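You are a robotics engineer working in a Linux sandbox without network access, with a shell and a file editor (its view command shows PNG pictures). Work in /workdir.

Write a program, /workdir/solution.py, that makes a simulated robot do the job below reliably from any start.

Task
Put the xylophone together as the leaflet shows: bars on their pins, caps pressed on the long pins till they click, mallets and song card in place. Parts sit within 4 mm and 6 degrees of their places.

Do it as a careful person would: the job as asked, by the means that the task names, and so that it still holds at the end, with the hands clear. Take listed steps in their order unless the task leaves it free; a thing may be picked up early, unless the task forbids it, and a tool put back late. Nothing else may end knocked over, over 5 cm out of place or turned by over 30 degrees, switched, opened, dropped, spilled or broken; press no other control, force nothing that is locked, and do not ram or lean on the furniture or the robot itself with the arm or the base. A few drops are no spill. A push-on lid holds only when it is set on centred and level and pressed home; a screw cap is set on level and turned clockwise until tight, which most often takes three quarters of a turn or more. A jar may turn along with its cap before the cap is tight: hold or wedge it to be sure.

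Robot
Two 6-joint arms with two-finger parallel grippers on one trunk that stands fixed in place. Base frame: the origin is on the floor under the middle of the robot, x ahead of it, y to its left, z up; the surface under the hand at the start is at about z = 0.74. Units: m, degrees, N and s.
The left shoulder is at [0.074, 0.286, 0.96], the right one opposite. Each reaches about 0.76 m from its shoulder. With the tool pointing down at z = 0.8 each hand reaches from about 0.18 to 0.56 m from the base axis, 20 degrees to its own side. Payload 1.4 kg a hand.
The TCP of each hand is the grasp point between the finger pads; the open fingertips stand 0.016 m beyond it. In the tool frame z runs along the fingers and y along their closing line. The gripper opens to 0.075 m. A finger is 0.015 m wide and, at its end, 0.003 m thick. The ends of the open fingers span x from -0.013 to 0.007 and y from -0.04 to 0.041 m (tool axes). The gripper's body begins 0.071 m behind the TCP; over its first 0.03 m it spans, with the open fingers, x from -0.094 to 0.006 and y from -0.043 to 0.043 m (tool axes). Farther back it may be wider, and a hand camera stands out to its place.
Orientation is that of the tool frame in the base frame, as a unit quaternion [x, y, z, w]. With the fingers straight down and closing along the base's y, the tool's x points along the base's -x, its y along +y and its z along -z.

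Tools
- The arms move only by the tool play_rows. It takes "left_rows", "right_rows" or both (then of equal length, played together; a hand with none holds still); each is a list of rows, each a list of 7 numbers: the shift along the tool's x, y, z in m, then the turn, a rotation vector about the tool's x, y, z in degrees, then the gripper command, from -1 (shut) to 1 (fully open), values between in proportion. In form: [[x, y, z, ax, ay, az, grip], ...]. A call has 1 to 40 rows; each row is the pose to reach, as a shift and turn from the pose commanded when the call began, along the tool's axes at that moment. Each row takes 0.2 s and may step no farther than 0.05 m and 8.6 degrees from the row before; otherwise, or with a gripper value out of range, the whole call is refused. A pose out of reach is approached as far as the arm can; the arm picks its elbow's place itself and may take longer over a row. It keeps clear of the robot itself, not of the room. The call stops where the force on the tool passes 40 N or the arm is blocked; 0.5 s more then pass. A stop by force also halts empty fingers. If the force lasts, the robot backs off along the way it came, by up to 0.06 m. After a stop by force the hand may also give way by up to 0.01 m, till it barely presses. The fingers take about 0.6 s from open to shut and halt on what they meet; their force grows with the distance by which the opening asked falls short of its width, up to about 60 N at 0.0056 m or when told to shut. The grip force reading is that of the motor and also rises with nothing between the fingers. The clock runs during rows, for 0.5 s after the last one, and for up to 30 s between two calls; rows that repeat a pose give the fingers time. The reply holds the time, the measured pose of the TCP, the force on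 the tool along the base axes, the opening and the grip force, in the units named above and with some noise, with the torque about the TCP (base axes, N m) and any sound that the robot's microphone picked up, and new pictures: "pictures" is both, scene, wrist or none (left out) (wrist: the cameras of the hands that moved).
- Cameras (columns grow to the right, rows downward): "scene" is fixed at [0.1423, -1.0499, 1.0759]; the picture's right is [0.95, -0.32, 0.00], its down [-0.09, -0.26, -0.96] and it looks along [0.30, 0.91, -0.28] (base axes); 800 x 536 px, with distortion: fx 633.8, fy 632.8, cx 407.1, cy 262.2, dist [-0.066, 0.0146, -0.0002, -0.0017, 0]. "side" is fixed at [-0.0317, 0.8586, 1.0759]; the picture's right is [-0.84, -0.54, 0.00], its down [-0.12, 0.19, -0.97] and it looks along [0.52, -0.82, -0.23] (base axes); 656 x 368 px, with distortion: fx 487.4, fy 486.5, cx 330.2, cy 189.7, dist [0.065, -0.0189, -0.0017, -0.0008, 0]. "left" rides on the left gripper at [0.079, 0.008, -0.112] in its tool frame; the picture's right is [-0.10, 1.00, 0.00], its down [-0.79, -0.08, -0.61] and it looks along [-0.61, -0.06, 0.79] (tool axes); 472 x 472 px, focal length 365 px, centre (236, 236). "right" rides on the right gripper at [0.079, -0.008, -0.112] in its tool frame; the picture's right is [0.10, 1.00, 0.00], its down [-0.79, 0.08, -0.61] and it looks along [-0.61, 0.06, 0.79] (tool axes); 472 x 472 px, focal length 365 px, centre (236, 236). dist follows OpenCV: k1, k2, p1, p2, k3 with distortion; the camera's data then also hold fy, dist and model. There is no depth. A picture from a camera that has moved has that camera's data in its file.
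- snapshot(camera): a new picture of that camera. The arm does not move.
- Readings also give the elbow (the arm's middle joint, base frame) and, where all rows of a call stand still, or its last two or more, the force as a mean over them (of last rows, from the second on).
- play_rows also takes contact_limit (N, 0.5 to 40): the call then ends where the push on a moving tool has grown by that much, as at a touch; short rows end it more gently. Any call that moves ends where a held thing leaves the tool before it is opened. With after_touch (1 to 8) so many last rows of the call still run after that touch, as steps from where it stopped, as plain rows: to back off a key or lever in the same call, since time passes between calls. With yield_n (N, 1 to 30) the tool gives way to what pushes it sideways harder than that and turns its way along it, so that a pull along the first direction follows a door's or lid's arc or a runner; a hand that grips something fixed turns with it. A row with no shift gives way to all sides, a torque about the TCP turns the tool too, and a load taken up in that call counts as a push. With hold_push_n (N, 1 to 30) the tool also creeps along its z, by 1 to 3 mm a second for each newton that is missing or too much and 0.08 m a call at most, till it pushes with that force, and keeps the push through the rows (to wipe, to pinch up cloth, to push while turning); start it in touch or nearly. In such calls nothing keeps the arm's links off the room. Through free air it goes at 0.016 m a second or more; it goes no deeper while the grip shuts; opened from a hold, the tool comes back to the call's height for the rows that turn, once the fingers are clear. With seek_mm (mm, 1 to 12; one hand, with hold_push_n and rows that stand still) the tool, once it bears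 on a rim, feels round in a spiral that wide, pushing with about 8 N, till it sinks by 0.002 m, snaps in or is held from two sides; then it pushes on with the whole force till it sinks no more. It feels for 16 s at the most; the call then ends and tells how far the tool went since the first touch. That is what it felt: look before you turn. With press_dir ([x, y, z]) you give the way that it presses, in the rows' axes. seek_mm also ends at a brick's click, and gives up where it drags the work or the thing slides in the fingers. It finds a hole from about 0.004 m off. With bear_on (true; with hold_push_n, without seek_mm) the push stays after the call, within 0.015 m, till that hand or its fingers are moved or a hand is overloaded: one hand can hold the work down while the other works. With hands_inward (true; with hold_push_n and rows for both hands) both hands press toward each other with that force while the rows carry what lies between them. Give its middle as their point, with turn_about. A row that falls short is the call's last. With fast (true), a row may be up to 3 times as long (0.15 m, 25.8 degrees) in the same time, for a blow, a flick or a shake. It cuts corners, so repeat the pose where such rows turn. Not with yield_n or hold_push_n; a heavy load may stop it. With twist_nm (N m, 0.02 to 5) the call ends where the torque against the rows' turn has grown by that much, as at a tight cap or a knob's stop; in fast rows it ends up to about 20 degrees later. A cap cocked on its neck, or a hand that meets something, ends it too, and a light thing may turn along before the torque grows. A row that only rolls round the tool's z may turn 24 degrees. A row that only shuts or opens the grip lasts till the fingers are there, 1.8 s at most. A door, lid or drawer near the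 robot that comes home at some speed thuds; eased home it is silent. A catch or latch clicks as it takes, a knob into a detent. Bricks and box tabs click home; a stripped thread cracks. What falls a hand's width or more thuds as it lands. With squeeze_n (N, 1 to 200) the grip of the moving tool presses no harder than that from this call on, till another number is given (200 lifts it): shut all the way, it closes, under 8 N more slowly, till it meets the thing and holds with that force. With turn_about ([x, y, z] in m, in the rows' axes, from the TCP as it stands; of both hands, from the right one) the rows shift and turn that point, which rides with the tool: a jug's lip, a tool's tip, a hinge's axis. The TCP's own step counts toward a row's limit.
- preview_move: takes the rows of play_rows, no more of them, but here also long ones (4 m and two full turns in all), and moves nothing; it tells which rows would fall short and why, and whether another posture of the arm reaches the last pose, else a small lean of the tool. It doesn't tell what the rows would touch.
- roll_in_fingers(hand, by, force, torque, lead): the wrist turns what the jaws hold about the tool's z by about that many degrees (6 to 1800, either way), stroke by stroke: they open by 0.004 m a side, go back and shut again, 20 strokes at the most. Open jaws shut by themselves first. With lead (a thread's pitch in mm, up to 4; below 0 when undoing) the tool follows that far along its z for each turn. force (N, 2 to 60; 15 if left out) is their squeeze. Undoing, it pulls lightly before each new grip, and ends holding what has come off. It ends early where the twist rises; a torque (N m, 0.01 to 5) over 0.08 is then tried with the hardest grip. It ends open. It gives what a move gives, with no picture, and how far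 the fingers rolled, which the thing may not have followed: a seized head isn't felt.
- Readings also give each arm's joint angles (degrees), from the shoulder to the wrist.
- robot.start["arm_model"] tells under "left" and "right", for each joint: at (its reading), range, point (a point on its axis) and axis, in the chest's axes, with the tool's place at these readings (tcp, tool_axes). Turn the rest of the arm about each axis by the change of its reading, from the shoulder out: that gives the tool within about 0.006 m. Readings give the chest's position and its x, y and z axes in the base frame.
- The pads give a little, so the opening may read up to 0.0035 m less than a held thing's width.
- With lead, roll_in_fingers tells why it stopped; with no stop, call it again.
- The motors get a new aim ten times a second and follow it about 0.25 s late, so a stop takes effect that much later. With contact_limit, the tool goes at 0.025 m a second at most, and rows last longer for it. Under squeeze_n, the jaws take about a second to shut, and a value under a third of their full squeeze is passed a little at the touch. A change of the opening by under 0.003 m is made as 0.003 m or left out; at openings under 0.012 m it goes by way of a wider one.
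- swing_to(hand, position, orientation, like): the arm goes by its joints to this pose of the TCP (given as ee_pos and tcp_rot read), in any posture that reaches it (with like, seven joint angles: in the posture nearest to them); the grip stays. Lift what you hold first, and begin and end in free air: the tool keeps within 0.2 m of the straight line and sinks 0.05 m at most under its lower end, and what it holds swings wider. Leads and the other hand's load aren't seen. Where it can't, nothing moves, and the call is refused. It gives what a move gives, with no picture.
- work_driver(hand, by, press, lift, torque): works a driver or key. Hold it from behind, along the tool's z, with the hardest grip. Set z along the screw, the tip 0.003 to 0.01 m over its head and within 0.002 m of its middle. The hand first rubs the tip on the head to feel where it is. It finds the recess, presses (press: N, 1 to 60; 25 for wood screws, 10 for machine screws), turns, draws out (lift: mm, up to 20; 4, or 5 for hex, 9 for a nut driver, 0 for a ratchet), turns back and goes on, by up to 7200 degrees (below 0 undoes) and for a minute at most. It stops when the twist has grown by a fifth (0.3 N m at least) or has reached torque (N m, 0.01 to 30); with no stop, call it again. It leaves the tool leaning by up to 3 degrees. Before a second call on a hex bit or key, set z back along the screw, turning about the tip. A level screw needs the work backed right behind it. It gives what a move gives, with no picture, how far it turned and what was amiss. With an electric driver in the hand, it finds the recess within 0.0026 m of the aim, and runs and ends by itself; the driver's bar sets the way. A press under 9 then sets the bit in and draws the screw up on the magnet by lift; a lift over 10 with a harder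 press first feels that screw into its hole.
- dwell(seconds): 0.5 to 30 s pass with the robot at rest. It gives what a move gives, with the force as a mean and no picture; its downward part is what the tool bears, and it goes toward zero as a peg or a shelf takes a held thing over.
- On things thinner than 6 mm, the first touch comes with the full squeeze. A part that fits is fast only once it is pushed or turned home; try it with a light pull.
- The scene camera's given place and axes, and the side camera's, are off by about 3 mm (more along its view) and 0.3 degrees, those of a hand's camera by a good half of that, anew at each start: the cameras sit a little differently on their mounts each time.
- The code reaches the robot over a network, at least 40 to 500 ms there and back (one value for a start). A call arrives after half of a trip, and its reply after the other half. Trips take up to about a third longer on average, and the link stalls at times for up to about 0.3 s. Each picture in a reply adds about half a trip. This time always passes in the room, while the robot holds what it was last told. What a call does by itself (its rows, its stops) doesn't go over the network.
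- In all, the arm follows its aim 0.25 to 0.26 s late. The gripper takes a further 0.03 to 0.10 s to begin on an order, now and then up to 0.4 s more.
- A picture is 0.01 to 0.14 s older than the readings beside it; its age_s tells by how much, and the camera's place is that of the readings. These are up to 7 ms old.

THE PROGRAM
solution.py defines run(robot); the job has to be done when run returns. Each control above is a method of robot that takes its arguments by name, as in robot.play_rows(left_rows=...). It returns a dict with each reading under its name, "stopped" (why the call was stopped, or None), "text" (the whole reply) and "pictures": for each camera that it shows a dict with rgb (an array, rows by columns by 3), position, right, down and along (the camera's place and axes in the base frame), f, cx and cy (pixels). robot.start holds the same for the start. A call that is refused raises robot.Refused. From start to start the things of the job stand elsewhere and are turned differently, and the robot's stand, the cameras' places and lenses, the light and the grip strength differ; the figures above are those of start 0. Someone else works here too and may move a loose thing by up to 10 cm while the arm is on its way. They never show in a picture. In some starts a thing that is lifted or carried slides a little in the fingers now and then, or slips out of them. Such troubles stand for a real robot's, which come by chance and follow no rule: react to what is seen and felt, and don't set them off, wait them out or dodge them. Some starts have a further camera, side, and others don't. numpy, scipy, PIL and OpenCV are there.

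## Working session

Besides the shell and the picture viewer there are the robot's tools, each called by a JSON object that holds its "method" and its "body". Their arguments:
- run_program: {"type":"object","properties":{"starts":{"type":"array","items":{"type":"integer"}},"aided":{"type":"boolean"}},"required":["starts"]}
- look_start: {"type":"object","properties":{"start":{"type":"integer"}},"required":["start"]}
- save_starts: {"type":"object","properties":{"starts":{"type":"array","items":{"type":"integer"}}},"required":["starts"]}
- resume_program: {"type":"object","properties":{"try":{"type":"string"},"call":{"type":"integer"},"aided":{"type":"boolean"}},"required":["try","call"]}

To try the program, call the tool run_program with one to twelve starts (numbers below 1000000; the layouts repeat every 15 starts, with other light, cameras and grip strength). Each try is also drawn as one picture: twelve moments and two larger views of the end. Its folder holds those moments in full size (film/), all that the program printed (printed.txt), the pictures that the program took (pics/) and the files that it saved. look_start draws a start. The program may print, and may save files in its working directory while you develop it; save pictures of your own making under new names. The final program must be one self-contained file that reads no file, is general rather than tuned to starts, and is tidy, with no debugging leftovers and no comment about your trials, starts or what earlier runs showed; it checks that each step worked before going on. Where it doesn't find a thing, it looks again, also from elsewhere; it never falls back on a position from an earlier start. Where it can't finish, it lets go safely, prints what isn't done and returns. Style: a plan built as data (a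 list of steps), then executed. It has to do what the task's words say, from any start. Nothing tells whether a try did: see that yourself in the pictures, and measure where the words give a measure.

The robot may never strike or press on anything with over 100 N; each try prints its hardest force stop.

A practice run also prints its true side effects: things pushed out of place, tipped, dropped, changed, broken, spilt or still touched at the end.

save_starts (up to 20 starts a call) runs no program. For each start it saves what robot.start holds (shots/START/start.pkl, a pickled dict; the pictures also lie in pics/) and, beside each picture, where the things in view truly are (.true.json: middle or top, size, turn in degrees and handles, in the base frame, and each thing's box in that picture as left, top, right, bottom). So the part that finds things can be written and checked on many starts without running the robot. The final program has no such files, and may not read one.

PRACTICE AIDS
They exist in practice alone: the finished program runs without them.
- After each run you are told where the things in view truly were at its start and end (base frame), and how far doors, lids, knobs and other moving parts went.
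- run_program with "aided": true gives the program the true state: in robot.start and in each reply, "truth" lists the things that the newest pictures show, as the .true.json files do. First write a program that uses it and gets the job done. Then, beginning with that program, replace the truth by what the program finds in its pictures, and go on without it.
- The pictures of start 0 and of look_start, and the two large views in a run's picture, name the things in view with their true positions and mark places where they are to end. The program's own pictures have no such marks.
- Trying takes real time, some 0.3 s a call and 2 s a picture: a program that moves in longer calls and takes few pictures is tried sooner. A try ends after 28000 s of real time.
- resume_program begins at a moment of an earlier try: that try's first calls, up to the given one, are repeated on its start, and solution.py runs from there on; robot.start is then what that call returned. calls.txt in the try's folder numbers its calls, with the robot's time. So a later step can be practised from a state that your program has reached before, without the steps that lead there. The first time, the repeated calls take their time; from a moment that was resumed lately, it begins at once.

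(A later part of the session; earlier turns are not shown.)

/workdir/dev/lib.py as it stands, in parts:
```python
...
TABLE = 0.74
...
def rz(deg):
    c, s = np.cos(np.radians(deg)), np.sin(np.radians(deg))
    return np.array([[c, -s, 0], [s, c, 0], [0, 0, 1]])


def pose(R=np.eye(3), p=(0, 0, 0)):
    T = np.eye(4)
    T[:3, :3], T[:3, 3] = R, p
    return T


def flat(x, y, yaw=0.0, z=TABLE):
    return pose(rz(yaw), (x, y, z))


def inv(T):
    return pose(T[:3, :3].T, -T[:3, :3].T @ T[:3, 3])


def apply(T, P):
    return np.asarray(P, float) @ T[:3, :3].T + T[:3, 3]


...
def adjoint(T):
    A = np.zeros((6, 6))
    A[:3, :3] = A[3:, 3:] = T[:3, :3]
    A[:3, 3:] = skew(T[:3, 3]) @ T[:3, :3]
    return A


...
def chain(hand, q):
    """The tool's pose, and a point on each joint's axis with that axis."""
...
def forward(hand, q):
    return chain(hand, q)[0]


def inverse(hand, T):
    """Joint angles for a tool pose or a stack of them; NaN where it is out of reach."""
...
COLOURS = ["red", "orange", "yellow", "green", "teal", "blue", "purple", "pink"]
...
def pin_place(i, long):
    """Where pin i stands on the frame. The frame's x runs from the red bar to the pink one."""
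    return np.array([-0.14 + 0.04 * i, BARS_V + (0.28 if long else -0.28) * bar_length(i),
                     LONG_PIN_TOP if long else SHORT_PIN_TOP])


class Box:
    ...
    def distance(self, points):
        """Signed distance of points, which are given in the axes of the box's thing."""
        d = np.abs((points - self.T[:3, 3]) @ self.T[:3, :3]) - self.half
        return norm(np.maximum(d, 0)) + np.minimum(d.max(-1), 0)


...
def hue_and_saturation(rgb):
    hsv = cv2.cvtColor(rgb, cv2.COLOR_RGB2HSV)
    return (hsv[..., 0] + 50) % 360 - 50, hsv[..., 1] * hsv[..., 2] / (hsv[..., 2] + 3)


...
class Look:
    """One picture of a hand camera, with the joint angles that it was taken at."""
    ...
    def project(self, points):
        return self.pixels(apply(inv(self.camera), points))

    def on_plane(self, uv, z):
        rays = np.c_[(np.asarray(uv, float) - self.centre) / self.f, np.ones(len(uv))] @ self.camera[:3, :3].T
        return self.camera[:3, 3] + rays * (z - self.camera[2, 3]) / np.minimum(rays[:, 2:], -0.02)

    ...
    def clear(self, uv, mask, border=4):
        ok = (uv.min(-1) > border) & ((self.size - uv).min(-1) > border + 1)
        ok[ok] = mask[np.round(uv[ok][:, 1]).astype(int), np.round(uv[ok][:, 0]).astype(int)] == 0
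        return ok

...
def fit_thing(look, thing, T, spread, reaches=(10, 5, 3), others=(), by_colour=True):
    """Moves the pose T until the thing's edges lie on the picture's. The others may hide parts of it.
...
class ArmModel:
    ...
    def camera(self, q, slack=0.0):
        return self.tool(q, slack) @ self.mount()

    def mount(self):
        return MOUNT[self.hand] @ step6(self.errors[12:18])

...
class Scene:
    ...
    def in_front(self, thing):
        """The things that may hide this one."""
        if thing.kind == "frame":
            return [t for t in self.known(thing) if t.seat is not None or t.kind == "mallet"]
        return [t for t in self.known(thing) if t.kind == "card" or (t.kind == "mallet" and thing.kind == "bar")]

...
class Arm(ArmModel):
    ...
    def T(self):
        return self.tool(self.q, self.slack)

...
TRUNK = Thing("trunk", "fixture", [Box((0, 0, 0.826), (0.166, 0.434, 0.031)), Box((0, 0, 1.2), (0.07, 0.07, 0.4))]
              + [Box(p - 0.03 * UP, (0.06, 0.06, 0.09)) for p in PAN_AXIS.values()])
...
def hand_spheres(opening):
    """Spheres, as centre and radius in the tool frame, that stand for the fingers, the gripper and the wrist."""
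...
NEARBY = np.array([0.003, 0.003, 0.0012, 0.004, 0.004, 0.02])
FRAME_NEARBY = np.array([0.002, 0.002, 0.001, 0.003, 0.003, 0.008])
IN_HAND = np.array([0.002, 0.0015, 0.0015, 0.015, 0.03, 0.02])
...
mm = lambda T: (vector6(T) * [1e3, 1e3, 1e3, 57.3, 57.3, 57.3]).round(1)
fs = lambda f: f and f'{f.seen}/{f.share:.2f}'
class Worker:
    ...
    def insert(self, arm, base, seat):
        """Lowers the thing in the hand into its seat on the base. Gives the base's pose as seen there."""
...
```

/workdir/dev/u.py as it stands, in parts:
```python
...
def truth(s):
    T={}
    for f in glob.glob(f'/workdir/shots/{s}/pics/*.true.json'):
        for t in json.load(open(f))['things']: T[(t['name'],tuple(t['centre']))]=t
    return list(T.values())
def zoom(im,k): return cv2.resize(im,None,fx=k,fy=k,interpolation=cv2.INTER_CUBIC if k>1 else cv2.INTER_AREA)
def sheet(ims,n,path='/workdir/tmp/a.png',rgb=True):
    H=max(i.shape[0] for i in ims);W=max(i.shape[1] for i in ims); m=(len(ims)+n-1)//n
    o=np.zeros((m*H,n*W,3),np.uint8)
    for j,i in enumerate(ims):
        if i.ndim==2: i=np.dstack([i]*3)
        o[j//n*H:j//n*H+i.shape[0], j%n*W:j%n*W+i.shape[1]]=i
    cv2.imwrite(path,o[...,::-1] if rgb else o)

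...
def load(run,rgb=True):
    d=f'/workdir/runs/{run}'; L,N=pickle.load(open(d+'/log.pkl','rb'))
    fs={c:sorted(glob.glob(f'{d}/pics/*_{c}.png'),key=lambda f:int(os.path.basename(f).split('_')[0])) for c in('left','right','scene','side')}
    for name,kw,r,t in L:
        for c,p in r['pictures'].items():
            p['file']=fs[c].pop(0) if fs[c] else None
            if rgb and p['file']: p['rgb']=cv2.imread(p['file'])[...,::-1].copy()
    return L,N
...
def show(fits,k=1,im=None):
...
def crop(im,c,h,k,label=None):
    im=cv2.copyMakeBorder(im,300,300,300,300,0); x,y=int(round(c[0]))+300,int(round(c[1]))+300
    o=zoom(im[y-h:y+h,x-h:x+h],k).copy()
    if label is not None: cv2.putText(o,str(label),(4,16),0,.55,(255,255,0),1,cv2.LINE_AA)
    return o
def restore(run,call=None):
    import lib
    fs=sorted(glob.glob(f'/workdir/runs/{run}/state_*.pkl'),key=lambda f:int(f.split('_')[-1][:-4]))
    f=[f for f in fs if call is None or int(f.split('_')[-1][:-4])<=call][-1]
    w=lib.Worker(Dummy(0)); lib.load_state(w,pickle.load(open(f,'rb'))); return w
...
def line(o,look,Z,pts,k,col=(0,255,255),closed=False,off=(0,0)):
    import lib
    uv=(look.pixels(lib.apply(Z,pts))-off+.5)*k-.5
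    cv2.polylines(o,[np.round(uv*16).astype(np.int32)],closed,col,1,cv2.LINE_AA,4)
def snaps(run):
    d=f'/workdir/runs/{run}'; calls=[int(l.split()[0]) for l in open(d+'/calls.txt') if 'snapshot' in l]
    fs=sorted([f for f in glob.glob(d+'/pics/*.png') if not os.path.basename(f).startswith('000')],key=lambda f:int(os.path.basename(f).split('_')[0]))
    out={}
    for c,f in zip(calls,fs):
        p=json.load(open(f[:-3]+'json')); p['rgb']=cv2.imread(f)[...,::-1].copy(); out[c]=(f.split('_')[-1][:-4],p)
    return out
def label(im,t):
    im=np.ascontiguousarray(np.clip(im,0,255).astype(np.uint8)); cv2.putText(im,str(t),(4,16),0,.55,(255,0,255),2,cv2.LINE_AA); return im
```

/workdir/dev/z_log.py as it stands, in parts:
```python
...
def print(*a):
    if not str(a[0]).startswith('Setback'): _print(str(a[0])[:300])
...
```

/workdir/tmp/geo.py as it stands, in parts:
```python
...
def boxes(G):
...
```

{"method": "run_program", "body": {"starts": [0]}}

```text
start 0: the program ran to its end; ended at 15 s after 25 calls; force stops 0; side effects: none; picture: runs/011_start0/film.png
truly, at the start (base frame, m): xylophone frame middle [0.562, 0.002, 0.769], turned -87.0 degrees; xylophone bar middle [0.55, 0.329, 0.745], turned -85.0 degrees; xylophone bar middle [0.485, -0.593, 0.745], turned 75.0 degrees; xylophone bar middle [0.576, 0.22, 0.745], turned -96.0 degrees; xylophone bar middle [0.347, -0.36, 0.745], turned 35.0 degrees; xylophone bar middle [0.255, 0.293, 0.745], turned 133.0 degrees; xylophone bar middle [0.647, -0.308, 0.745], turned -103.0 degrees; xylophone bar middle [0.558, 0.28, 0.745], turned -89.0 degrees; xylophone bar middle [0.316, -0.207, 0.745], turned 57.0 degrees; xylophone mallet middle [0.757, -0.303, 0.754], turned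 -166.0 degrees; xylophone mallet middle [0.318, -0.248, 0.755], turned -130.0 degrees; song card middle [0.572, 0.49, 0.781], turned -12.0 degrees; pin cap middle [0.372, 0.226, 0.747], turned -89.0 degrees; pin cap middle [0.55, 0.423, 0.747], turned 32.0 degrees; pin cap middle [0.325, -0.013, 0.747], turned 26.0 degrees; pin cap middle [0.459, 0.269, 0.747], turned 141.0 degrees
truly, at the end (base frame, m): xylophone frame middle [0.562, 0.002, 0.769], turned -87.0 degrees; xylophone bar middle [0.55, 0.329, 0.745], turned -85.0 degrees; xylophone bar middle [0.485, -0.593, 0.745], turned 75.0 degrees; xylophone bar middle [0.576, 0.22, 0.745], turned -96.0 degrees; xylophone bar middle [0.347, -0.36, 0.745], turned 35.0 degrees; xylophone bar middle [0.255, 0.293, 0.745], turned 133.0 degrees; xylophone bar middle [0.647, -0.308, 0.745], turned -103.0 degrees; xylophone bar middle [0.558, 0.28, 0.745], turned -89.0 degrees; xylophone bar middle [0.316, -0.207, 0.745], turned 57.0 degrees; xylophone mallet middle [0.757, -0.303, 0.754], turned -166.0 degrees; xylophone mallet middle [0.318, -0.248, 0.755], turned -130.0 degrees; song card middle [0.572, 0.49, 0.781], turned -12.0 degrees; pin cap middle [0.372, 0.226, 0.747], turned -89.0 degrees; pin cap middle [0.55, 0.423, 0.747], turned 32.0 degrees; pin cap middle [0.325, -0.013, 0.747], turned 26.0 degrees; pin cap middle [0.459, 0.269, 0.747], turned 141.0 degrees
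```

```bash
cd /workdir; cut -c1-420 runs/011_start0/out.txt
```

```text
-0.03 0 right hand would fall short: row 14, 15, 16, 17, 18, 19, 20, 21 (row 14: the arm would meet the robot's body; short by 0.01 m and 0.0 degrees; no clear posture reaches the last pose from here; it does with the tool turned by [-2.0, 29.0, 7.0] degrees about the base axes)
-0.03 -30 right hand would fall short: row 13, 14, 15, 16, 17, 18, 19, 20, 21 (row 13: the arm would meet the robot's body; short by 0.01 m and 0.0 degrees; no clear posture reaches the last pose from here; it does with the tool turned by [-10.0, 28.0, 5.0] degrees about the base axes)
-0.03 -60 right hand would fall short: row 13, 14, 15, 16, 17, 18, 19, 20, 21 (row 13: the arm would meet the robot's body; short by 0.013 m and 0.0 degrees; no clear posture reaches the last pose from here; it does with the tool turned by [-17.0, 25.0, 0.0] degrees about the base axes)
-0.015 0 right hand would fall short: row 17, 18, 19, 20, 21 (row 17: the arm would meet the robot's body; short by 0.009 m and 0.0 degrees; no clear posture reaches the last pose from here; it does with the tool turned by [-2.0, 29.0, 7.0] degrees about the base axes)
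-0.015 -30 right hand would fall short: row 16, 17, 18, 19, 20, 21 (row 16: the arm would meet the robot's body; short by 0.01 m and 0.0 degrees; no clear posture reaches the last pose from here; it does with the tool turned by [-5.0, 14.0, 2.0] degrees about the base axes)
-0.015 -60 right hand would fall short: row 16, 17, 18, 19, 20, 21 (row 16: the arm would meet the robot's body; short by 0.01 m and 0.0 degrees; no clear posture reaches the last pose from here; it does with the tool turned by [-17.0, 25.0, 0.0] degrees about the base axes)
0 0 right hand would fall short: row 20, 21 (row 20: the arm would meet the robot's body; short by 0.013 m and 0.0 degrees; no clear posture reaches the last pose from here; it does with the tool turned by [-11.0, 9.0, 2.0] degrees about the base axes)
0 -30 right hand would fall short: row 18, 19, 20, 21 (row 18: the arm would meet the robot's body; short by 0.008 m and 0.0 degrees; no clear posture reaches the last pose from here; it does with the tool turned by [-14.0, 6.0, 0.0] degrees about the base axes)
0 -60 right hand would fall short: row 19, 20, 21 (row 19: the arm would meet the robot's body; short by 0.008 m and 0.0 degrees; no clear posture reaches the last pose from here; it does with the tool turned by [-17.0, 25.0, 0.0] degrees about the base axes)
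0.015 0 every row is in reach
0.015 -30 every row is in reach
0.015 -60 right hand would fall short: row 19, 20, 21 (row 19: the arm would meet the robot's body; short by 0.008 m and 0.0 degrees; no clear posture reaches the last pose from here; it does with the tool turned by [5.0, 29.0, 5.0] degrees about the base axes)
0.03 0 every row is in reach
0.03 -30 every row is in reach
0.03 -60 right hand would fall short: row 19, 20, 21 (row 19: the arm would meet the robot's body; short by 0.008 m and 0.0 degrees; no clear posture reaches the last pose from here; it does with the tool turned by [-8.0, 12.0, 0.0] degrees about the base axes)
{'stopped': 'None', 'text': "right hand would fall short: row 19, 20, 21 (row 19: the arm would meet the robot's body; short by 0", 'right hand would fall short': "row 19, 20, 21 (row 19: the arm would meet the robot's body; short by 0.008 m and 0.0 degrees; no cl", 'pictures': '{}'}
Z 0.9 dt 3.0999999999999996 [0.1874, 0.1154, 0.8923] None keys ['stopped', 'text', 'clock', 'chest position', 'chest axes', 'pictures'] right_elbow: [0.1109, -0.13, 1.1721]
right joints allow a turn about the tool's z of: [140.0, -100.0]
chest position: [-0.0001, -0.0001, 0.96]
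chest axes: [[1.0, 0.0, 0.0], [0.0, 1.0, 0.0], [0.0, 0.0, 1.0]]
Z 0.87 dt 1.2999999999999998 [0.1873, 0.1174, 0.8713] None keys ['stopped', 'text', 'clock', 'chest position', 'chest axes', 'pictures'] right_elbow: [0.1109, -0.13, 1.1721]
right joints allow a turn about the tool's z of: [140.0, -100.0]
chest position: [-0.0001, -0.0001, 0.96]
chest axes: [[1.0, 0.0, 0.0], [0.0, 1.0, 0.0], [0.0, 0.0, 1.0]]
Z 0.85 dt 1.4000000000000004 [0.1876, 0.1197, 0.8599] None keys ['stopped', 'text', 'clock', 'chest position', 'chest axes', 'pictures'] right_elbow: [0.1109, -0.13, 1.1721]
right joints allow a turn about the tool's z of: [140.0, -50.0]
chest position: [-0.0001, -0.0001, 0.96]
chest axes: [[1.0, 0.0, 0.0], [0.0, 1.0, 0.0], [0.0, 0.0, 1.0]]
Z 0.83 dt 1.3000000000000007 [0.1883, 0.1205, 0.8406] None keys ['stopped', 'text', 'clock', 'chest position', 'chest axes', 'pictures'] right_elbow: [0.1121, -0.125, 1.1681]
right joints allow a turn about the tool's z of: [140.0, -10.0]
chest position: [-0.0001, -0.0001, 0.96]
chest axes: [[1.0, 0.0, 0.0], [0.0, 1.0, 0.0], [0.0, 0.0, 1.0]]
Z 0.815 dt 1.3999999999999986 [0.1882, 0.1205, 0.8264] None keys ['stopped', 'text', 'clock', 'chest position', 'chest axes', 'pictures'] right_elbow: [0.1131, -0.1212, 1.165]
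right joints allow a turn about the tool's z of: [140.0, 0.0]
chest position: [-0.0001, -0.0001, 0.96]
chest axes: [[1.0, 0.0, 0.0], [0.0, 1.0, 0.0], [0.0, 0.0, 1.0]]
Z 0.8 dt 1.4000000000000004 [0.188, 0.1208, 0.8112] None keys ['stopped', 'text', 'clock', 'chest position', 'chest axes', 'pictures'] right_elbow: [0.1148, -0.1161, 1.1609]
right joints allow a turn about the tool's z of: [0.0, 0.0]
chest position: [-0.0001, -0.0001, 0.96]
chest axes: [[1.0, 0.0, 0.0], [0.0, 1.0, 0.0], [0.0, 0.0, 1.0]]
Z 0.79 dt 0.7000000000000011 [0.188, 0.1208, 0.8111] None keys ['stopped', 'text', 'clock', 'chest position', 'chest axes', 'pictures'] right_elbow: [0.1148, -0.1161, 1.1609]
right hand out of reach, approached as far as the arm can: row 1 (row 1: the arm would meet the robot's body; short by 0.01 m and 0.0 degrees)
right joints allow a turn about the tool's z of: [0.0, 0.0]
chest position: [-0.0001, -0.0001, 0.96]
chest axes: [[1.0, 0.0, 0.0], [0.0, 1.0, 0.0], [0.0, 0.0, 1.0]]
```

```bash
cd /workdir; cat > tmp/d6.py <<'E'
import sys; sys.path.insert(0,'/workdir/dev')
from u import *; from lib import *
q = np.array([71, 40, 83, 44, 85, -23.0]); T0 = forward('right', q)
print(T0)
first={(-.03,0):14,(-.03,-30):13,(-.03,-60):13,(-.015,0):17,(-.015,-30):16,(-.015,-60):16,(0,0):20,(0,-30):18,(0,-60):19,(.015,0):22,(.015,-30):22,(.015,-60):19,(.03,0):22,(.03,-30):22,(.03,-60):19}
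H=hand_spheres(0)
for (dx,turn),r in first.items():
    o=[]
    for k in (r-2,r-1):
        z=.95-.01*k; T=pose(rz(turn) @ T0[:3, :3], (T0[0, 3] + dx, T0[1, 3], z))
        P=apply(T,H[:,:3]); d=TRUNK.boxes[0].distance(P)-H[:,3]
        qq=inverse('right',T); _,pts,_=chain('right',qq)
        o.append((round(d.min()*1e3,1),H[d.argmin()].round(3).tolist(),pts[3].round(3).tolist()))
    print(dx,turn,r,o[0][0],*o[1])
E
python tmp/d6.py
```

```text
[[ 0.0785 -0.9969 -0.0094  0.2066]
 [-0.9675 -0.0785  0.2403  0.1177]
 [-0.2403 -0.0097 -0.9707  0.8349]
 [ 0.      0.      0.      1.    ]]
-0.03 0 14 -2.8 -6.1 [-0.008, 0.017, -0.03, 0.0] [0.17, 0.104, 1.064]
-0.03 -30 13 -1.0 -5.7 [0.006, 0.013, -0.02, 0.0] [0.172, 0.104, 1.074]
-0.03 -60 13 -1.2 -5.5 [0.006, 0.013, -0.02, 0.0] [0.174, 0.108, 1.075]
-0.015 0 17 -1.1 -5.2 [-0.01, 0.03, -0.08, 0.018] [0.185, 0.104, 1.034]
-0.015 -30 16 -0.7 -6.0 [0.006, 0.026, -0.052, 0.0] [0.186, 0.104, 1.044]
-0.015 -60 16 0.4 -4.4 [0.006, 0.026, -0.052, 0.0] [0.189, 0.107, 1.045]
0 0 20 -10.0 -12.7 [-0.078, 0.03, -0.08, 0.018] [0.199, 0.105, 1.004]
0 -30 18 -2.5 -8.9 [-0.01, 0.03, -0.08, 0.018] [0.2, 0.104, 1.024]
0 -60 19 -2.4 -10.7 [0.088, 0.0, -0.122, 0.021] [0.203, 0.107, 1.015]
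0.015 0 22 2.3 2.3 [-0.078, 0.03, -0.08, 0.018] [0.214, 0.105, 0.984]
0.015 -30 22 -15.6 -15.6 [0.088, 0.0, -0.122, 0.021] [0.215, 0.104, 0.984]
0.015 -60 19 -0.7 -10.7 [0.088, 0.0, -0.122, 0.021] [0.218, 0.107, 1.015]
0.03 0 22 17.3 17.3 [-0.078, 0.03, -0.08, 0.018] [0.228, 0.105, 0.984]
0.03 -30 22 -0.6 -0.6 [0.088, 0.0, -0.122, 0.021] [0.229, 0.105, 0.984]
0.03 -60 19 -0.7 -10.7 [0.088, 0.0, -0.122, 0.021] [0.232, 0.107, 1.015]
```

```bash
cd /workdir; cat > tmp/d4.py <<'E'
import sys; sys.path.insert(0,'/workdir/dev')
from u import *; from lib import *
run='010_start41'; S=snaps(run); w=restore(run,595); A={a.hand:a for a in w.arms}; sc=w.scene
ims=[]; cap=sc.caps[0]
h,p=S[628]; l=Look(A[h],p,.039); c=l.on_plane([(233,118)],TABLE+.008)[0]
f=fit_thing(l,cap,flat(c[0],c[1]),NEARBY,(14,7,4,3),(),False); print(fs(f),f.T[:3,3]); capT=f.T
ims.append(label(show([f],4)[4*60:4*180,4*180:4*300],628))
hold=None
for k in (633,636,638,648,651,656,659):
    h,p=S[k]; l=Look(A[h],p,.013); 
    tool=l.camera@inv(A[h].mount())
    if hold is None: hold=inv(tool)@capT; print('hold0',hold[:3,3])
    Aa=adjoint(inv(hold)); f=fit_thing(l,cap,tool@hold,Aa @ np.diag(IN_HAND ** 2) @ Aa.T,(14,7,4,3),(),False)
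    print(k,h,'tool',tool[:3,3],'tilt',np.degrees(np.arccos(-tool[2,2])).round(),fs(f),(inv(tool)@f.T)[:3,3],(inv(tool)@f.T)[:3,2], 'cap',f.T[:3,3])
    if k in (633,636,648,656): hold=inv(tool)@f.T
    o=show([f],4)
    if k>633:
        f=fit_thing(l,sc.frame,sc.frame.T,FRAME_NEARBY,(10,5,3,2),sc.in_front(sc.frame)); print('  frame',fs(f),mm(inv(sc.frame.T)@f.T), 'pin',apply(f.T,pin_place(4,True)))
        o=show([f],4,o)
    ims.append(label(o[4*120:4*240,4*180:4*300],k))
sheet(ims,4)
E
python tmp/d4.py
```

```text
40/0.91 [ 0.5624 -0.1278  0.7401]
hold0 [ 0.0055 -0.0008  0.0203]
633 right tool [ 0.5606 -0.1274  0.7611] tilt 20.0 30/0.68 [ 0.0041 -0.0001  0.0208] [-0.3283 -0.0049 -0.9446] cap [ 0.5637 -0.1268  0.7401]
636 right tool [0.3736 0.0958 0.8435] tilt 19.0 28/0.64 [ 0.004  -0.0001  0.0212] [-0.3291 -0.0047 -0.9443] cap [0.3737 0.0989 0.8222]
  frame 45/0.70 [-0.1 -1.4 -0.3 -0.  -0.1  0.4] pin [0.3752 0.0957 0.7977]
638 right tool [0.3729 0.0914 0.8247] tilt 19.0 35/0.80 [ 0.0039 -0.      0.0215] [-0.3283 -0.0032 -0.9446] cap [0.3729 0.0948 0.8032]
  frame 33/0.80 [-0.3 -3.  -0.4 -0.  -0.   0.2] pin [0.3752 0.094  0.7976]
648 right tool [0.3753 0.0894 0.8174] tilt 19.0 28/0.64 [0.004  0.0001 0.0214] [-0.3277 -0.0036 -0.9448] cap [0.3753 0.0927 0.7959]
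  frame 22/0.61 [-1.7 -2.6 -1.4 -0.1  0.   0.2] pin [0.3739 0.0944 0.7965]
651 right tool [0.3759 0.0899 0.8239] tilt 19.0 28/0.64 [0.0037 0.0001 0.0217] [-0.3274 -0.0039 -0.9449] cap [0.3759 0.0935 0.8022]
  frame 31/0.76 [ 0.3 -2.  -0.6 -0.1 -0.1  0.2] pin [0.3757 0.095  0.7974]
656 right tool [0.3725 0.0973 0.8145] tilt 20.0 24/0.55 [0.0041 0.0007 0.0217] [-0.3283 -0.0036 -0.9446] cap [0.372  0.1008 0.7927]
  frame 21/0.81 [ 0.3 -3.4 -1.9 -0.1  0.   0.1] pin [0.3759 0.0937 0.796 ]
659 right tool [0.3721 0.093  0.8197] tilt 19.0 25/0.57 [0.0041 0.0001 0.0219] [-0.3294 -0.0028 -0.9442] cap [0.3718 0.0964 0.7977]
  frame 32/0.80 [-0.6 -3.  -0.4 -0.1 -0.1  0. ] pin [0.375  0.094  0.7976]
```

View /workdir/tmp/a.png

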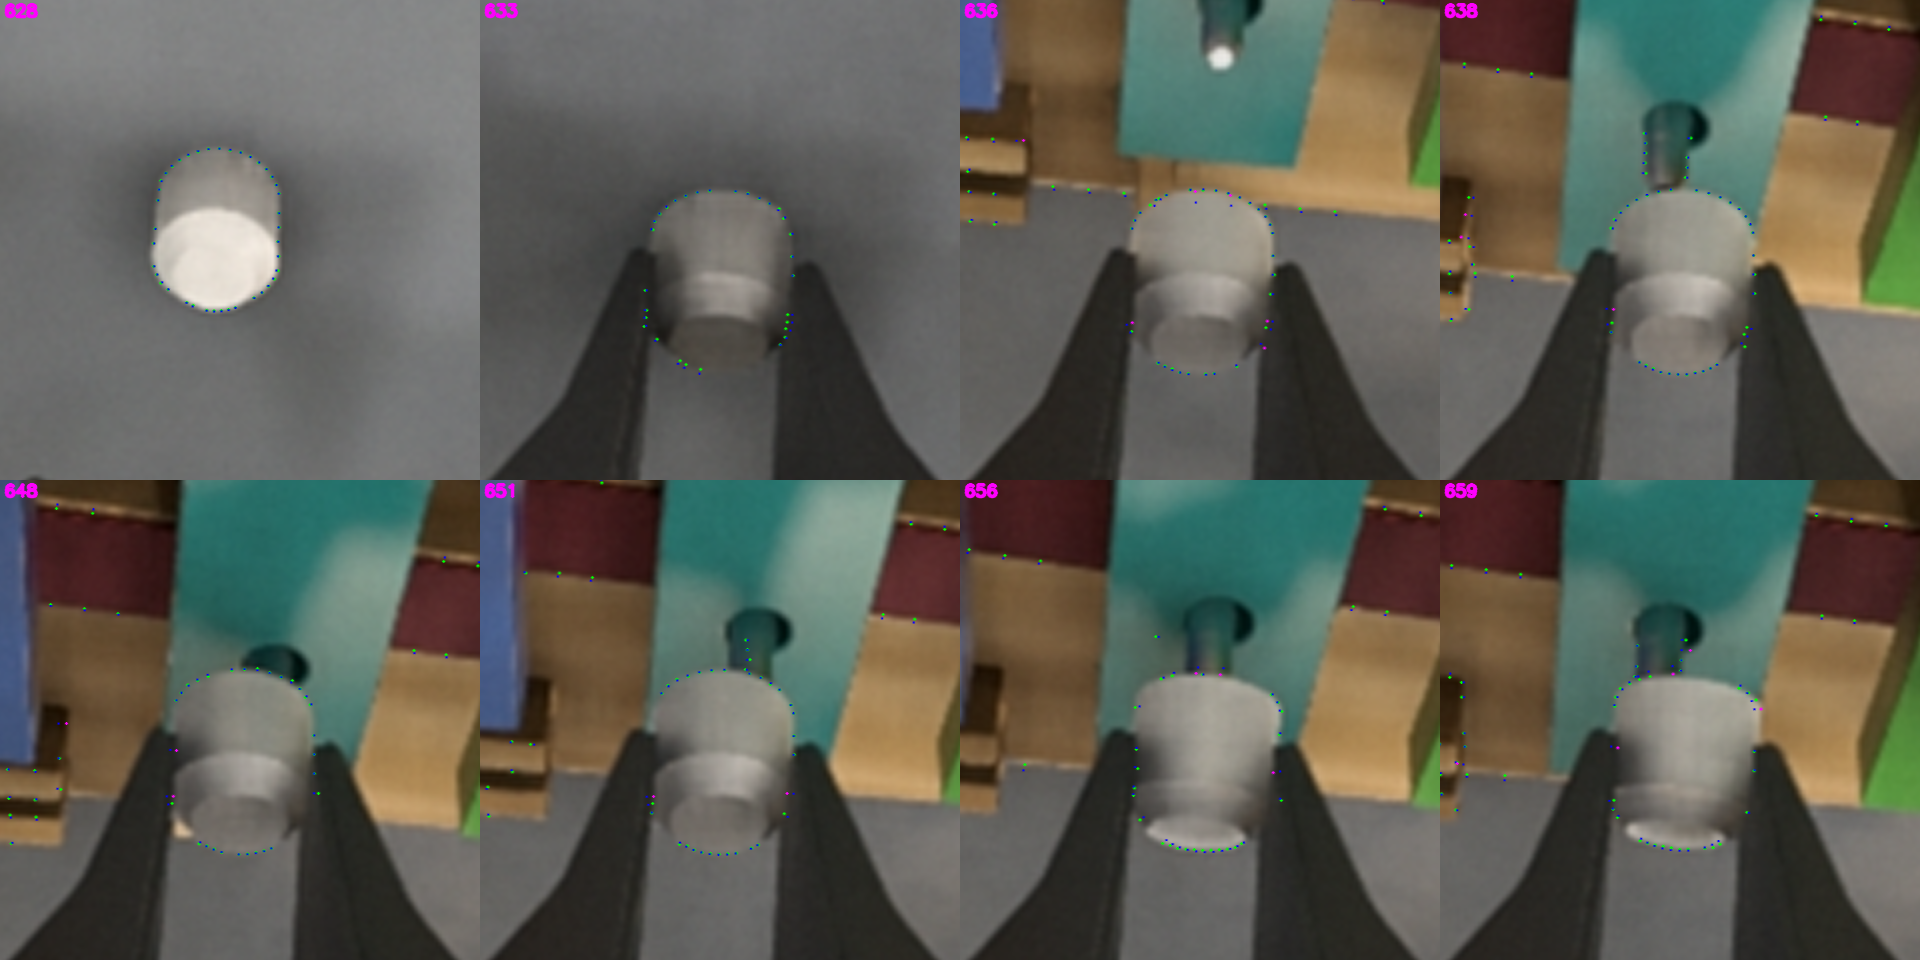

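```bash
cd /workdir
python - <<'E'
import sys; sys.path.insert(0,'/workdir/dev')
from u import *
L,N=load('010_start15',False)
for n in N:
    if n[1] in('TRY','SNAP'): print(*n)
print(set(k for t in truth(0) for k in t), set(t['name'] for t in truth(0)))
print(json.load(open(glob.glob('/workdir/shots/0/pics/*scene.true.json')[0])).keys())
print([t for t in truth(0) if 'mallet' in t['name']])
S=snaps('010_start41'); sheet([zoom(S[597][1]['rgb'][170:330,170:470][::-1,::-1],5)],1)
E
```

```text
205 TRY red bar (0, 0) [-1.   1.  17.9  0.5  0.9  0.1] [-1.2  1.2 -0.3  0.4  0.6  0.2]
234 TRY orange bar (0, 0) [-0.4 -1.7 14.  -0.7  0.8 -0.3] [-1.7 -1.2  0.6 -0.1  0.4 -0.1]
258 TRY yellow bar (0, 0) [-0.5  1.5 19.5  0.5  1.1  0.3] [-1.4  1.3  0.3  0.4  0.7  0.1]
279 TRY green bar (0, 0) [-1.4 -2.  16.5 -0.9  1.2 -0.3] [-2.3 -1.3 -0.3 -0.4  0.7 -0.1]
300 TRY teal bar (0, 0) [-1.   1.5 17.1  0.4  1.   0.2] [ 0.3  0.9 -0.6  0.5  0.5  0.2]
339 TRY blue bar (0, 0) [-1.3 -1.8 17.7 -0.9  1.2 -0.4] [-1.5 -1.9 -0.8 -0.6  0.6 -0.3]
364 TRY purple bar (0, 0) [ 0.2  1.3 19.6  0.3  0.7  0.2] [-1.1  1.   0.1  0.5  0.5 -0. ]
390 TRY pink bar (0, 0) [-1.1 -1.6 18.2 -0.9  1.2 -0. ] [-2.1 -2.3 -0.2 -0.7  0.9 -0.1]
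411 TRY cap 7 (0, 0) [-1.4  0.7  5.5 -0.   0.8  0.2] [-0.6  0.4  0.1 -0.1  0.1  0. ]
415 SNAP 23 [-1.3  0.2 -2.4 -0.   0.3  0.1]
436 TRY cap 5 (0, 0) [-1.1  1.7  5.2  0.3  1.3  0.1] [-0.1  0.4  0.9  0.1  0.4  0. ]
438 SNAP 13 [-0.6  0.4 -1.4  0.   0.1 -0.1]
461 TRY cap 3 (0, 0) [-0.2  1.5  6.   0.7  0.7  0.3] [ 0.2  0.6  0.2  0.  -0.   0.2]
465 SNAP 23 [-1.7  1.4 -3.1  0.3  0.4  0.1]
489 TRY cap 8 (0, 0) [-0.7 -0.7  4.  -0.2  0.5 -0.5] [-0.7 -0.2  1.7 -0.1  0.4 -0.2]
493 SNAP 23 [-1.5 -0.6 -3.6 -0.2  0.4 -0.1]
516 TRY cap 4 (0, 0) [-0.2 -1.1  5.1 -0.6  1.  -0.3] [-0.7 -0.8  0.9  0.   0.1 -0.1]
520 SNAP 23 [-2.  -1.3 -3.2 -0.3  0.5 -0.1]
544 TRY cap 6 (0, 0) [-1.3 -1.4  4.1 -0.8  1.1 -0.1] [-1.1 -1.2  1.5 -0.3  0.4 -0.1]
547 SNAP 18 [-1.9 -1.6 -2.  -0.5  0.5 -0. ]
571 TRY cap 1 (0, 0) [-0.5 -1.1  3.7 -0.9  1.  -0.2] [-0.8 -1.3  0.9 -0.3  0.2 -0.1]
574 SNAP 18 [-2.6 -1.5 -2.4 -0.4  0.5 -0. ]
598 TRY cap 2 (0, 0) [-0.9 -0.3  5.2 -0.3  1.   0. ] [ 0.2 -0.7 -0.1 -0.1  0.4 -0.1]
601 SNAP 18 [-3.6 -0.8 -3.3 -0.1  0.7  0. ]
624 TRY mallet 1 (0, 0) [ 1.8 -1.5  7.3 -0.9 -1.   0.2] [ 1.  -0.3  2.5 -0.4 -0.6  0.2]
652 TRY mallet 2 (0, 0) [ 2.1  0.5  7.6  0.8 -0.7 -0.1] [ 2.2  1.3  3.3  0.7 -0.7 -0.1]
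674 TRY song card (0, 0) [-2.  -1.3  8.9 -0.8  0.9  0.1] [-3.1 -1.6 -0.8 -0.4  0.6  0.1]
{'box', 'foot_top_z', 'centre', 'tilt', 'yaw', 'size', 'name'} {'xylophone bar', 'song card', 'xylophone mallet', 'pin cap', 'xylophone frame'}
dict_keys(['time_s', 'things'])
[{'name': 'xylophone mallet', 'centre': [0.757, -0.303, 0.754], 'size': [0.154, 0.021, 0.021], 'yaw': -166.0, 'tilt': 6, 'foot_top_z': [0.735, 0.773]}, {'name': 'xylophone mallet', 'centre': [0.318, -0.248, 0.755], 'size': [0.154, 0.021, 0.021], 'yaw': -130.0, 'tilt': 4, 'foot_top_z': [0.739, 0.771], 'box': [0, 159, 21, 179]}]
```

View /workdir/tmp/a.png

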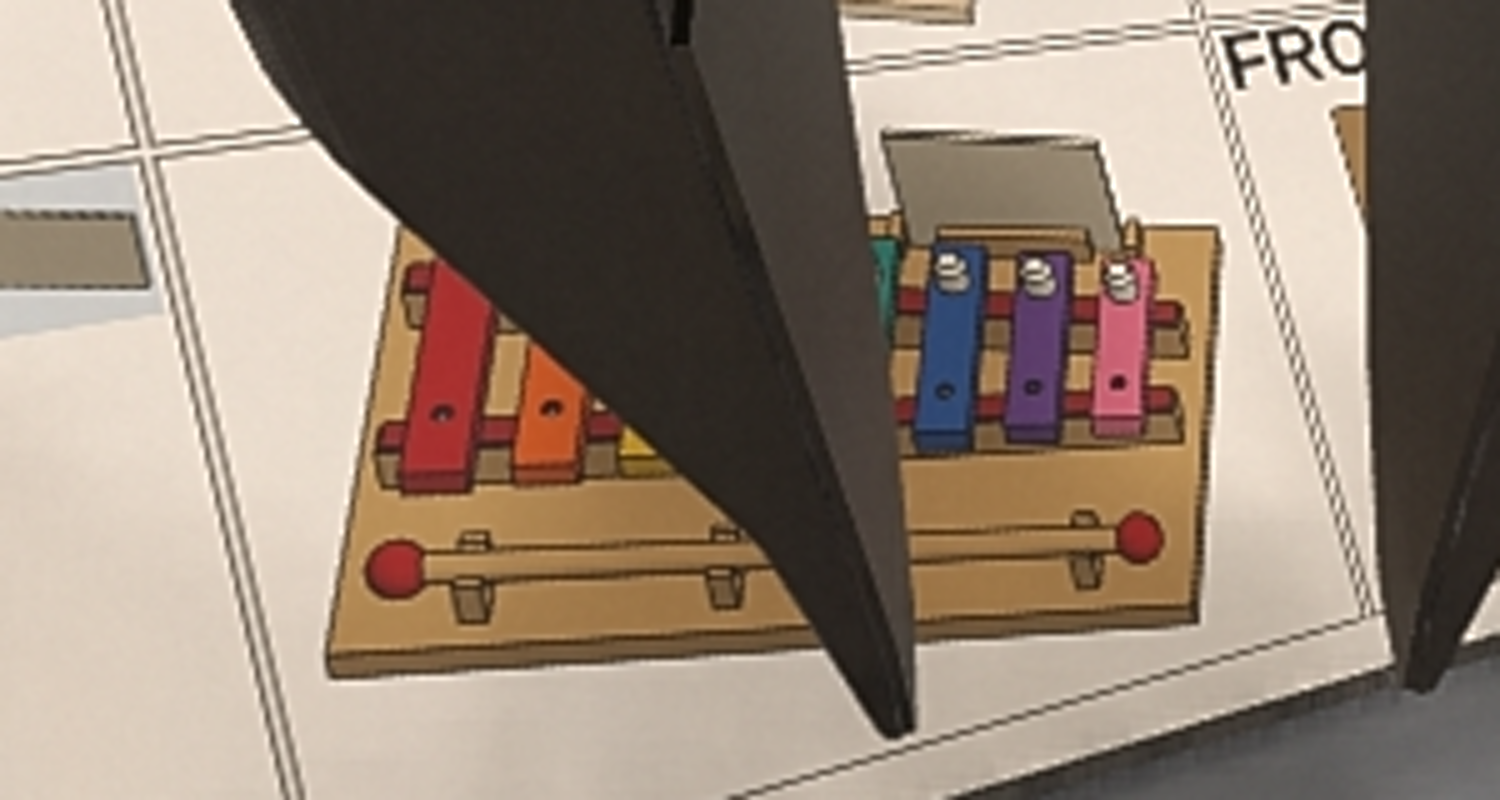

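```bash
cd /workdir; python - <<'E'
import sys; sys.path.insert(0,'/workdir/dev')
from u import *; from lib import *
# find best views of leaflet: rank snapshots by size of the smallest red ball blobs near leaflet -> simply list nearest
out=[]
for run in ('010_start41','010_start15','010_start24','010_start17'):
    S=snaps(run); w=restore(run,100); A={a.hand:a for a in w.arms}; LT=w.scene.leaflet.T
    P=apply(LT,[(0.02,-0.20,0.02),(0.02,-0.11,0.02),(0.05,-0.20,0.09),(0.05,-0.11,0.09)])
    for k,(h,p) in S.items():
        l=Look(A[h],p,.02); uv=l.project(P); X=apply(inv(l.camera),P)
        if (X[:,2]>0.05).all() and l.clear(uv,l.gripper).sum()>=3: out.append((X[:,2].mean(),run,k,uv.mean(0)))
out.sort(key=lambda o:o[0]); ims=[]
for d,run,k,c in out[:12]:
    print(round(d,3),run,k); ims.append(crop(snaps(run)[k][1]['rgb'],c,115,2,k))
sheet(ims,4)
E
```

```text
0.245 010_start41 612
0.278 010_start24 770
0.313 010_start41 395
0.313 010_start24 172
0.394 010_start24 764
0.407 010_start24 766
0.432 010_start24 81
0.456 010_start24 79
0.457 010_start17 46
0.46 010_start15 605
0.468 010_start15 71
0.475 010_start24 133
```

View /workdir/tmp/a.png

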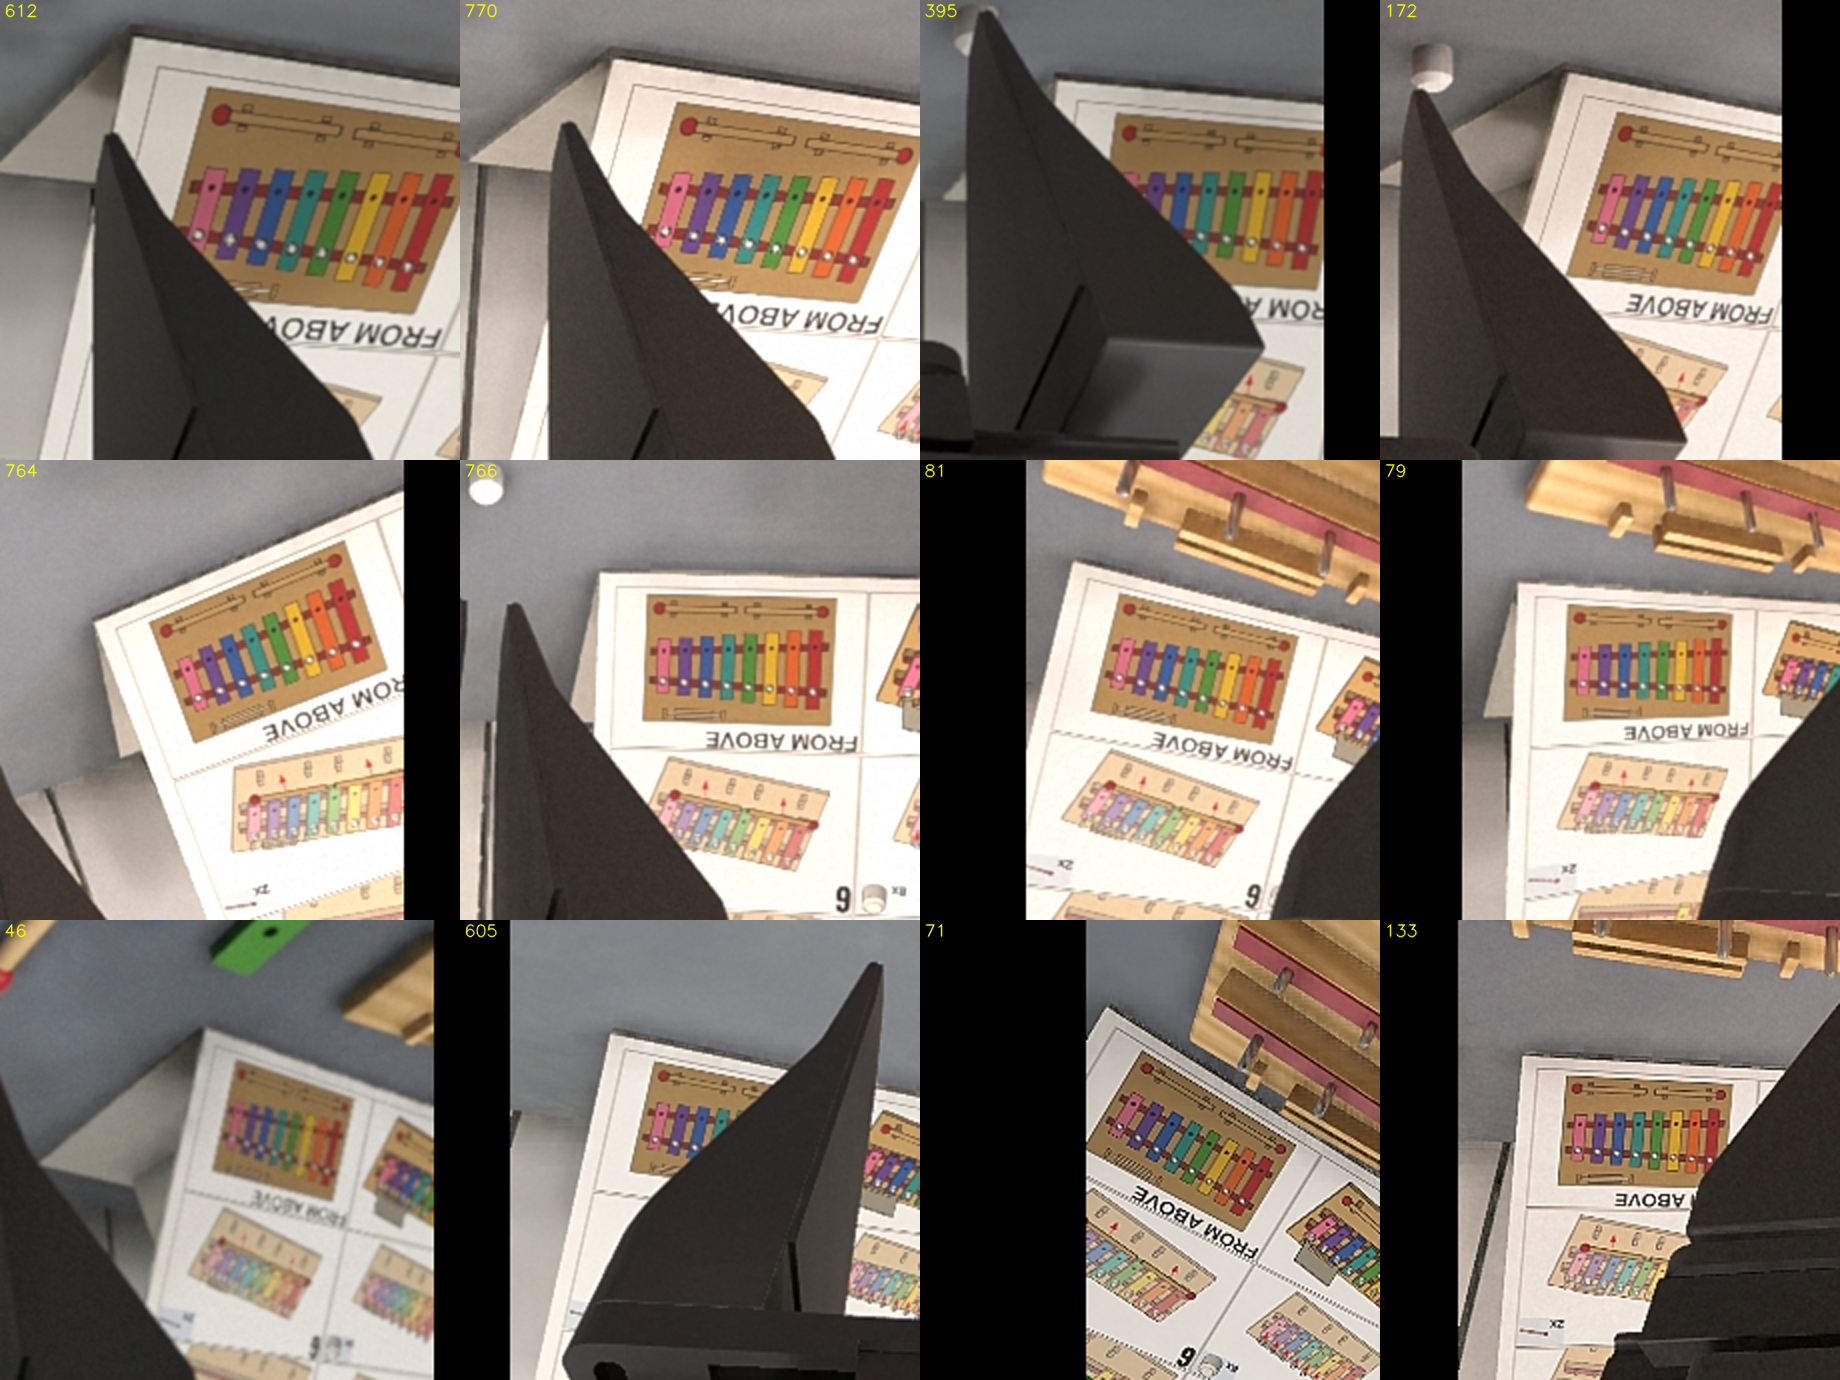

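```bash
cd /workdir; python - <<'E'
import sys; sys.path.insert(0,'/workdir/dev')
from u import *; from lib import *
from scipy.optimize import least_squares
ims=[]
for run,k in (('010_start24',770),('010_start24',766),('010_start24',764),('010_start15',71)):
    im=snaps(run)[k][1]['rgb']; f=im.astype(np.float32); h,s=hue_and_saturation(cv2.GaussianBlur(f,(0,0),.5))
    m=np.uint8((s>.22)); m=cv2.morphologyEx(m,cv2.MORPH_CLOSE,np.ones((5,5)))
    w=restore(run,100); l=Look([a for a in w.arms if a.hand==snaps(run)[k][0]][0],snaps(run)[k][1],.02)
    c=l.project(apply(w.scene.leaflet.T,[(0.035,-0.15,0.05)]))[0].astype(int)
    n,lab,st,_=cv2.connectedComponentsWithStats(m); j=lab[c[1],c[0]]
    hull=cv2.convexHull(np.argwhere(lab==j)[:,::-1].astype(np.int32)); 
    # initial homography from bar centres
    src=[];dst=[]
    for i,cn in enumerate(COLOURS):
        if i in(0,1,2): continue
    q=cv2.approxPolyN(hull,4).reshape(4,2).astype(np.float32) if hasattr(cv2,'approxPolyN') else None
    q=q[np.argsort(np.arctan2(*(q-q.mean(0)).T[::-1]))]
    best=None
    for r in range(4):
        H=cv2.getPerspectiveTransform(np.roll(q,r,0),np.float32([(75,60),(1475,60),(1475,1020),(75,1020)])); o=cv2.warpPerspective(im,H,(1550,1080),flags=cv2.INTER_CUBIC)
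        hh,ss=hue_and_saturation(o.astype(np.float32)); sc=((abs(hh[130:200,120:200])<12)&(ss[130:200,120:200]>.4)).mean()+((abs(hh[130:200,1350:1430])<12)&(ss[130:200,1350:1430]>.4)).mean()
        if best is None or sc>best[0]: best=(sc,o)
    o=best[1][:330].copy()
    for u in range(-170,171,10): cv2.line(o,(775+4*u,0),(775+4*u,50 if u%50 else 90),(0,0,255),1)
    ims.append(o)
sheet(ims,1)
E
```

```text
(no output)
```

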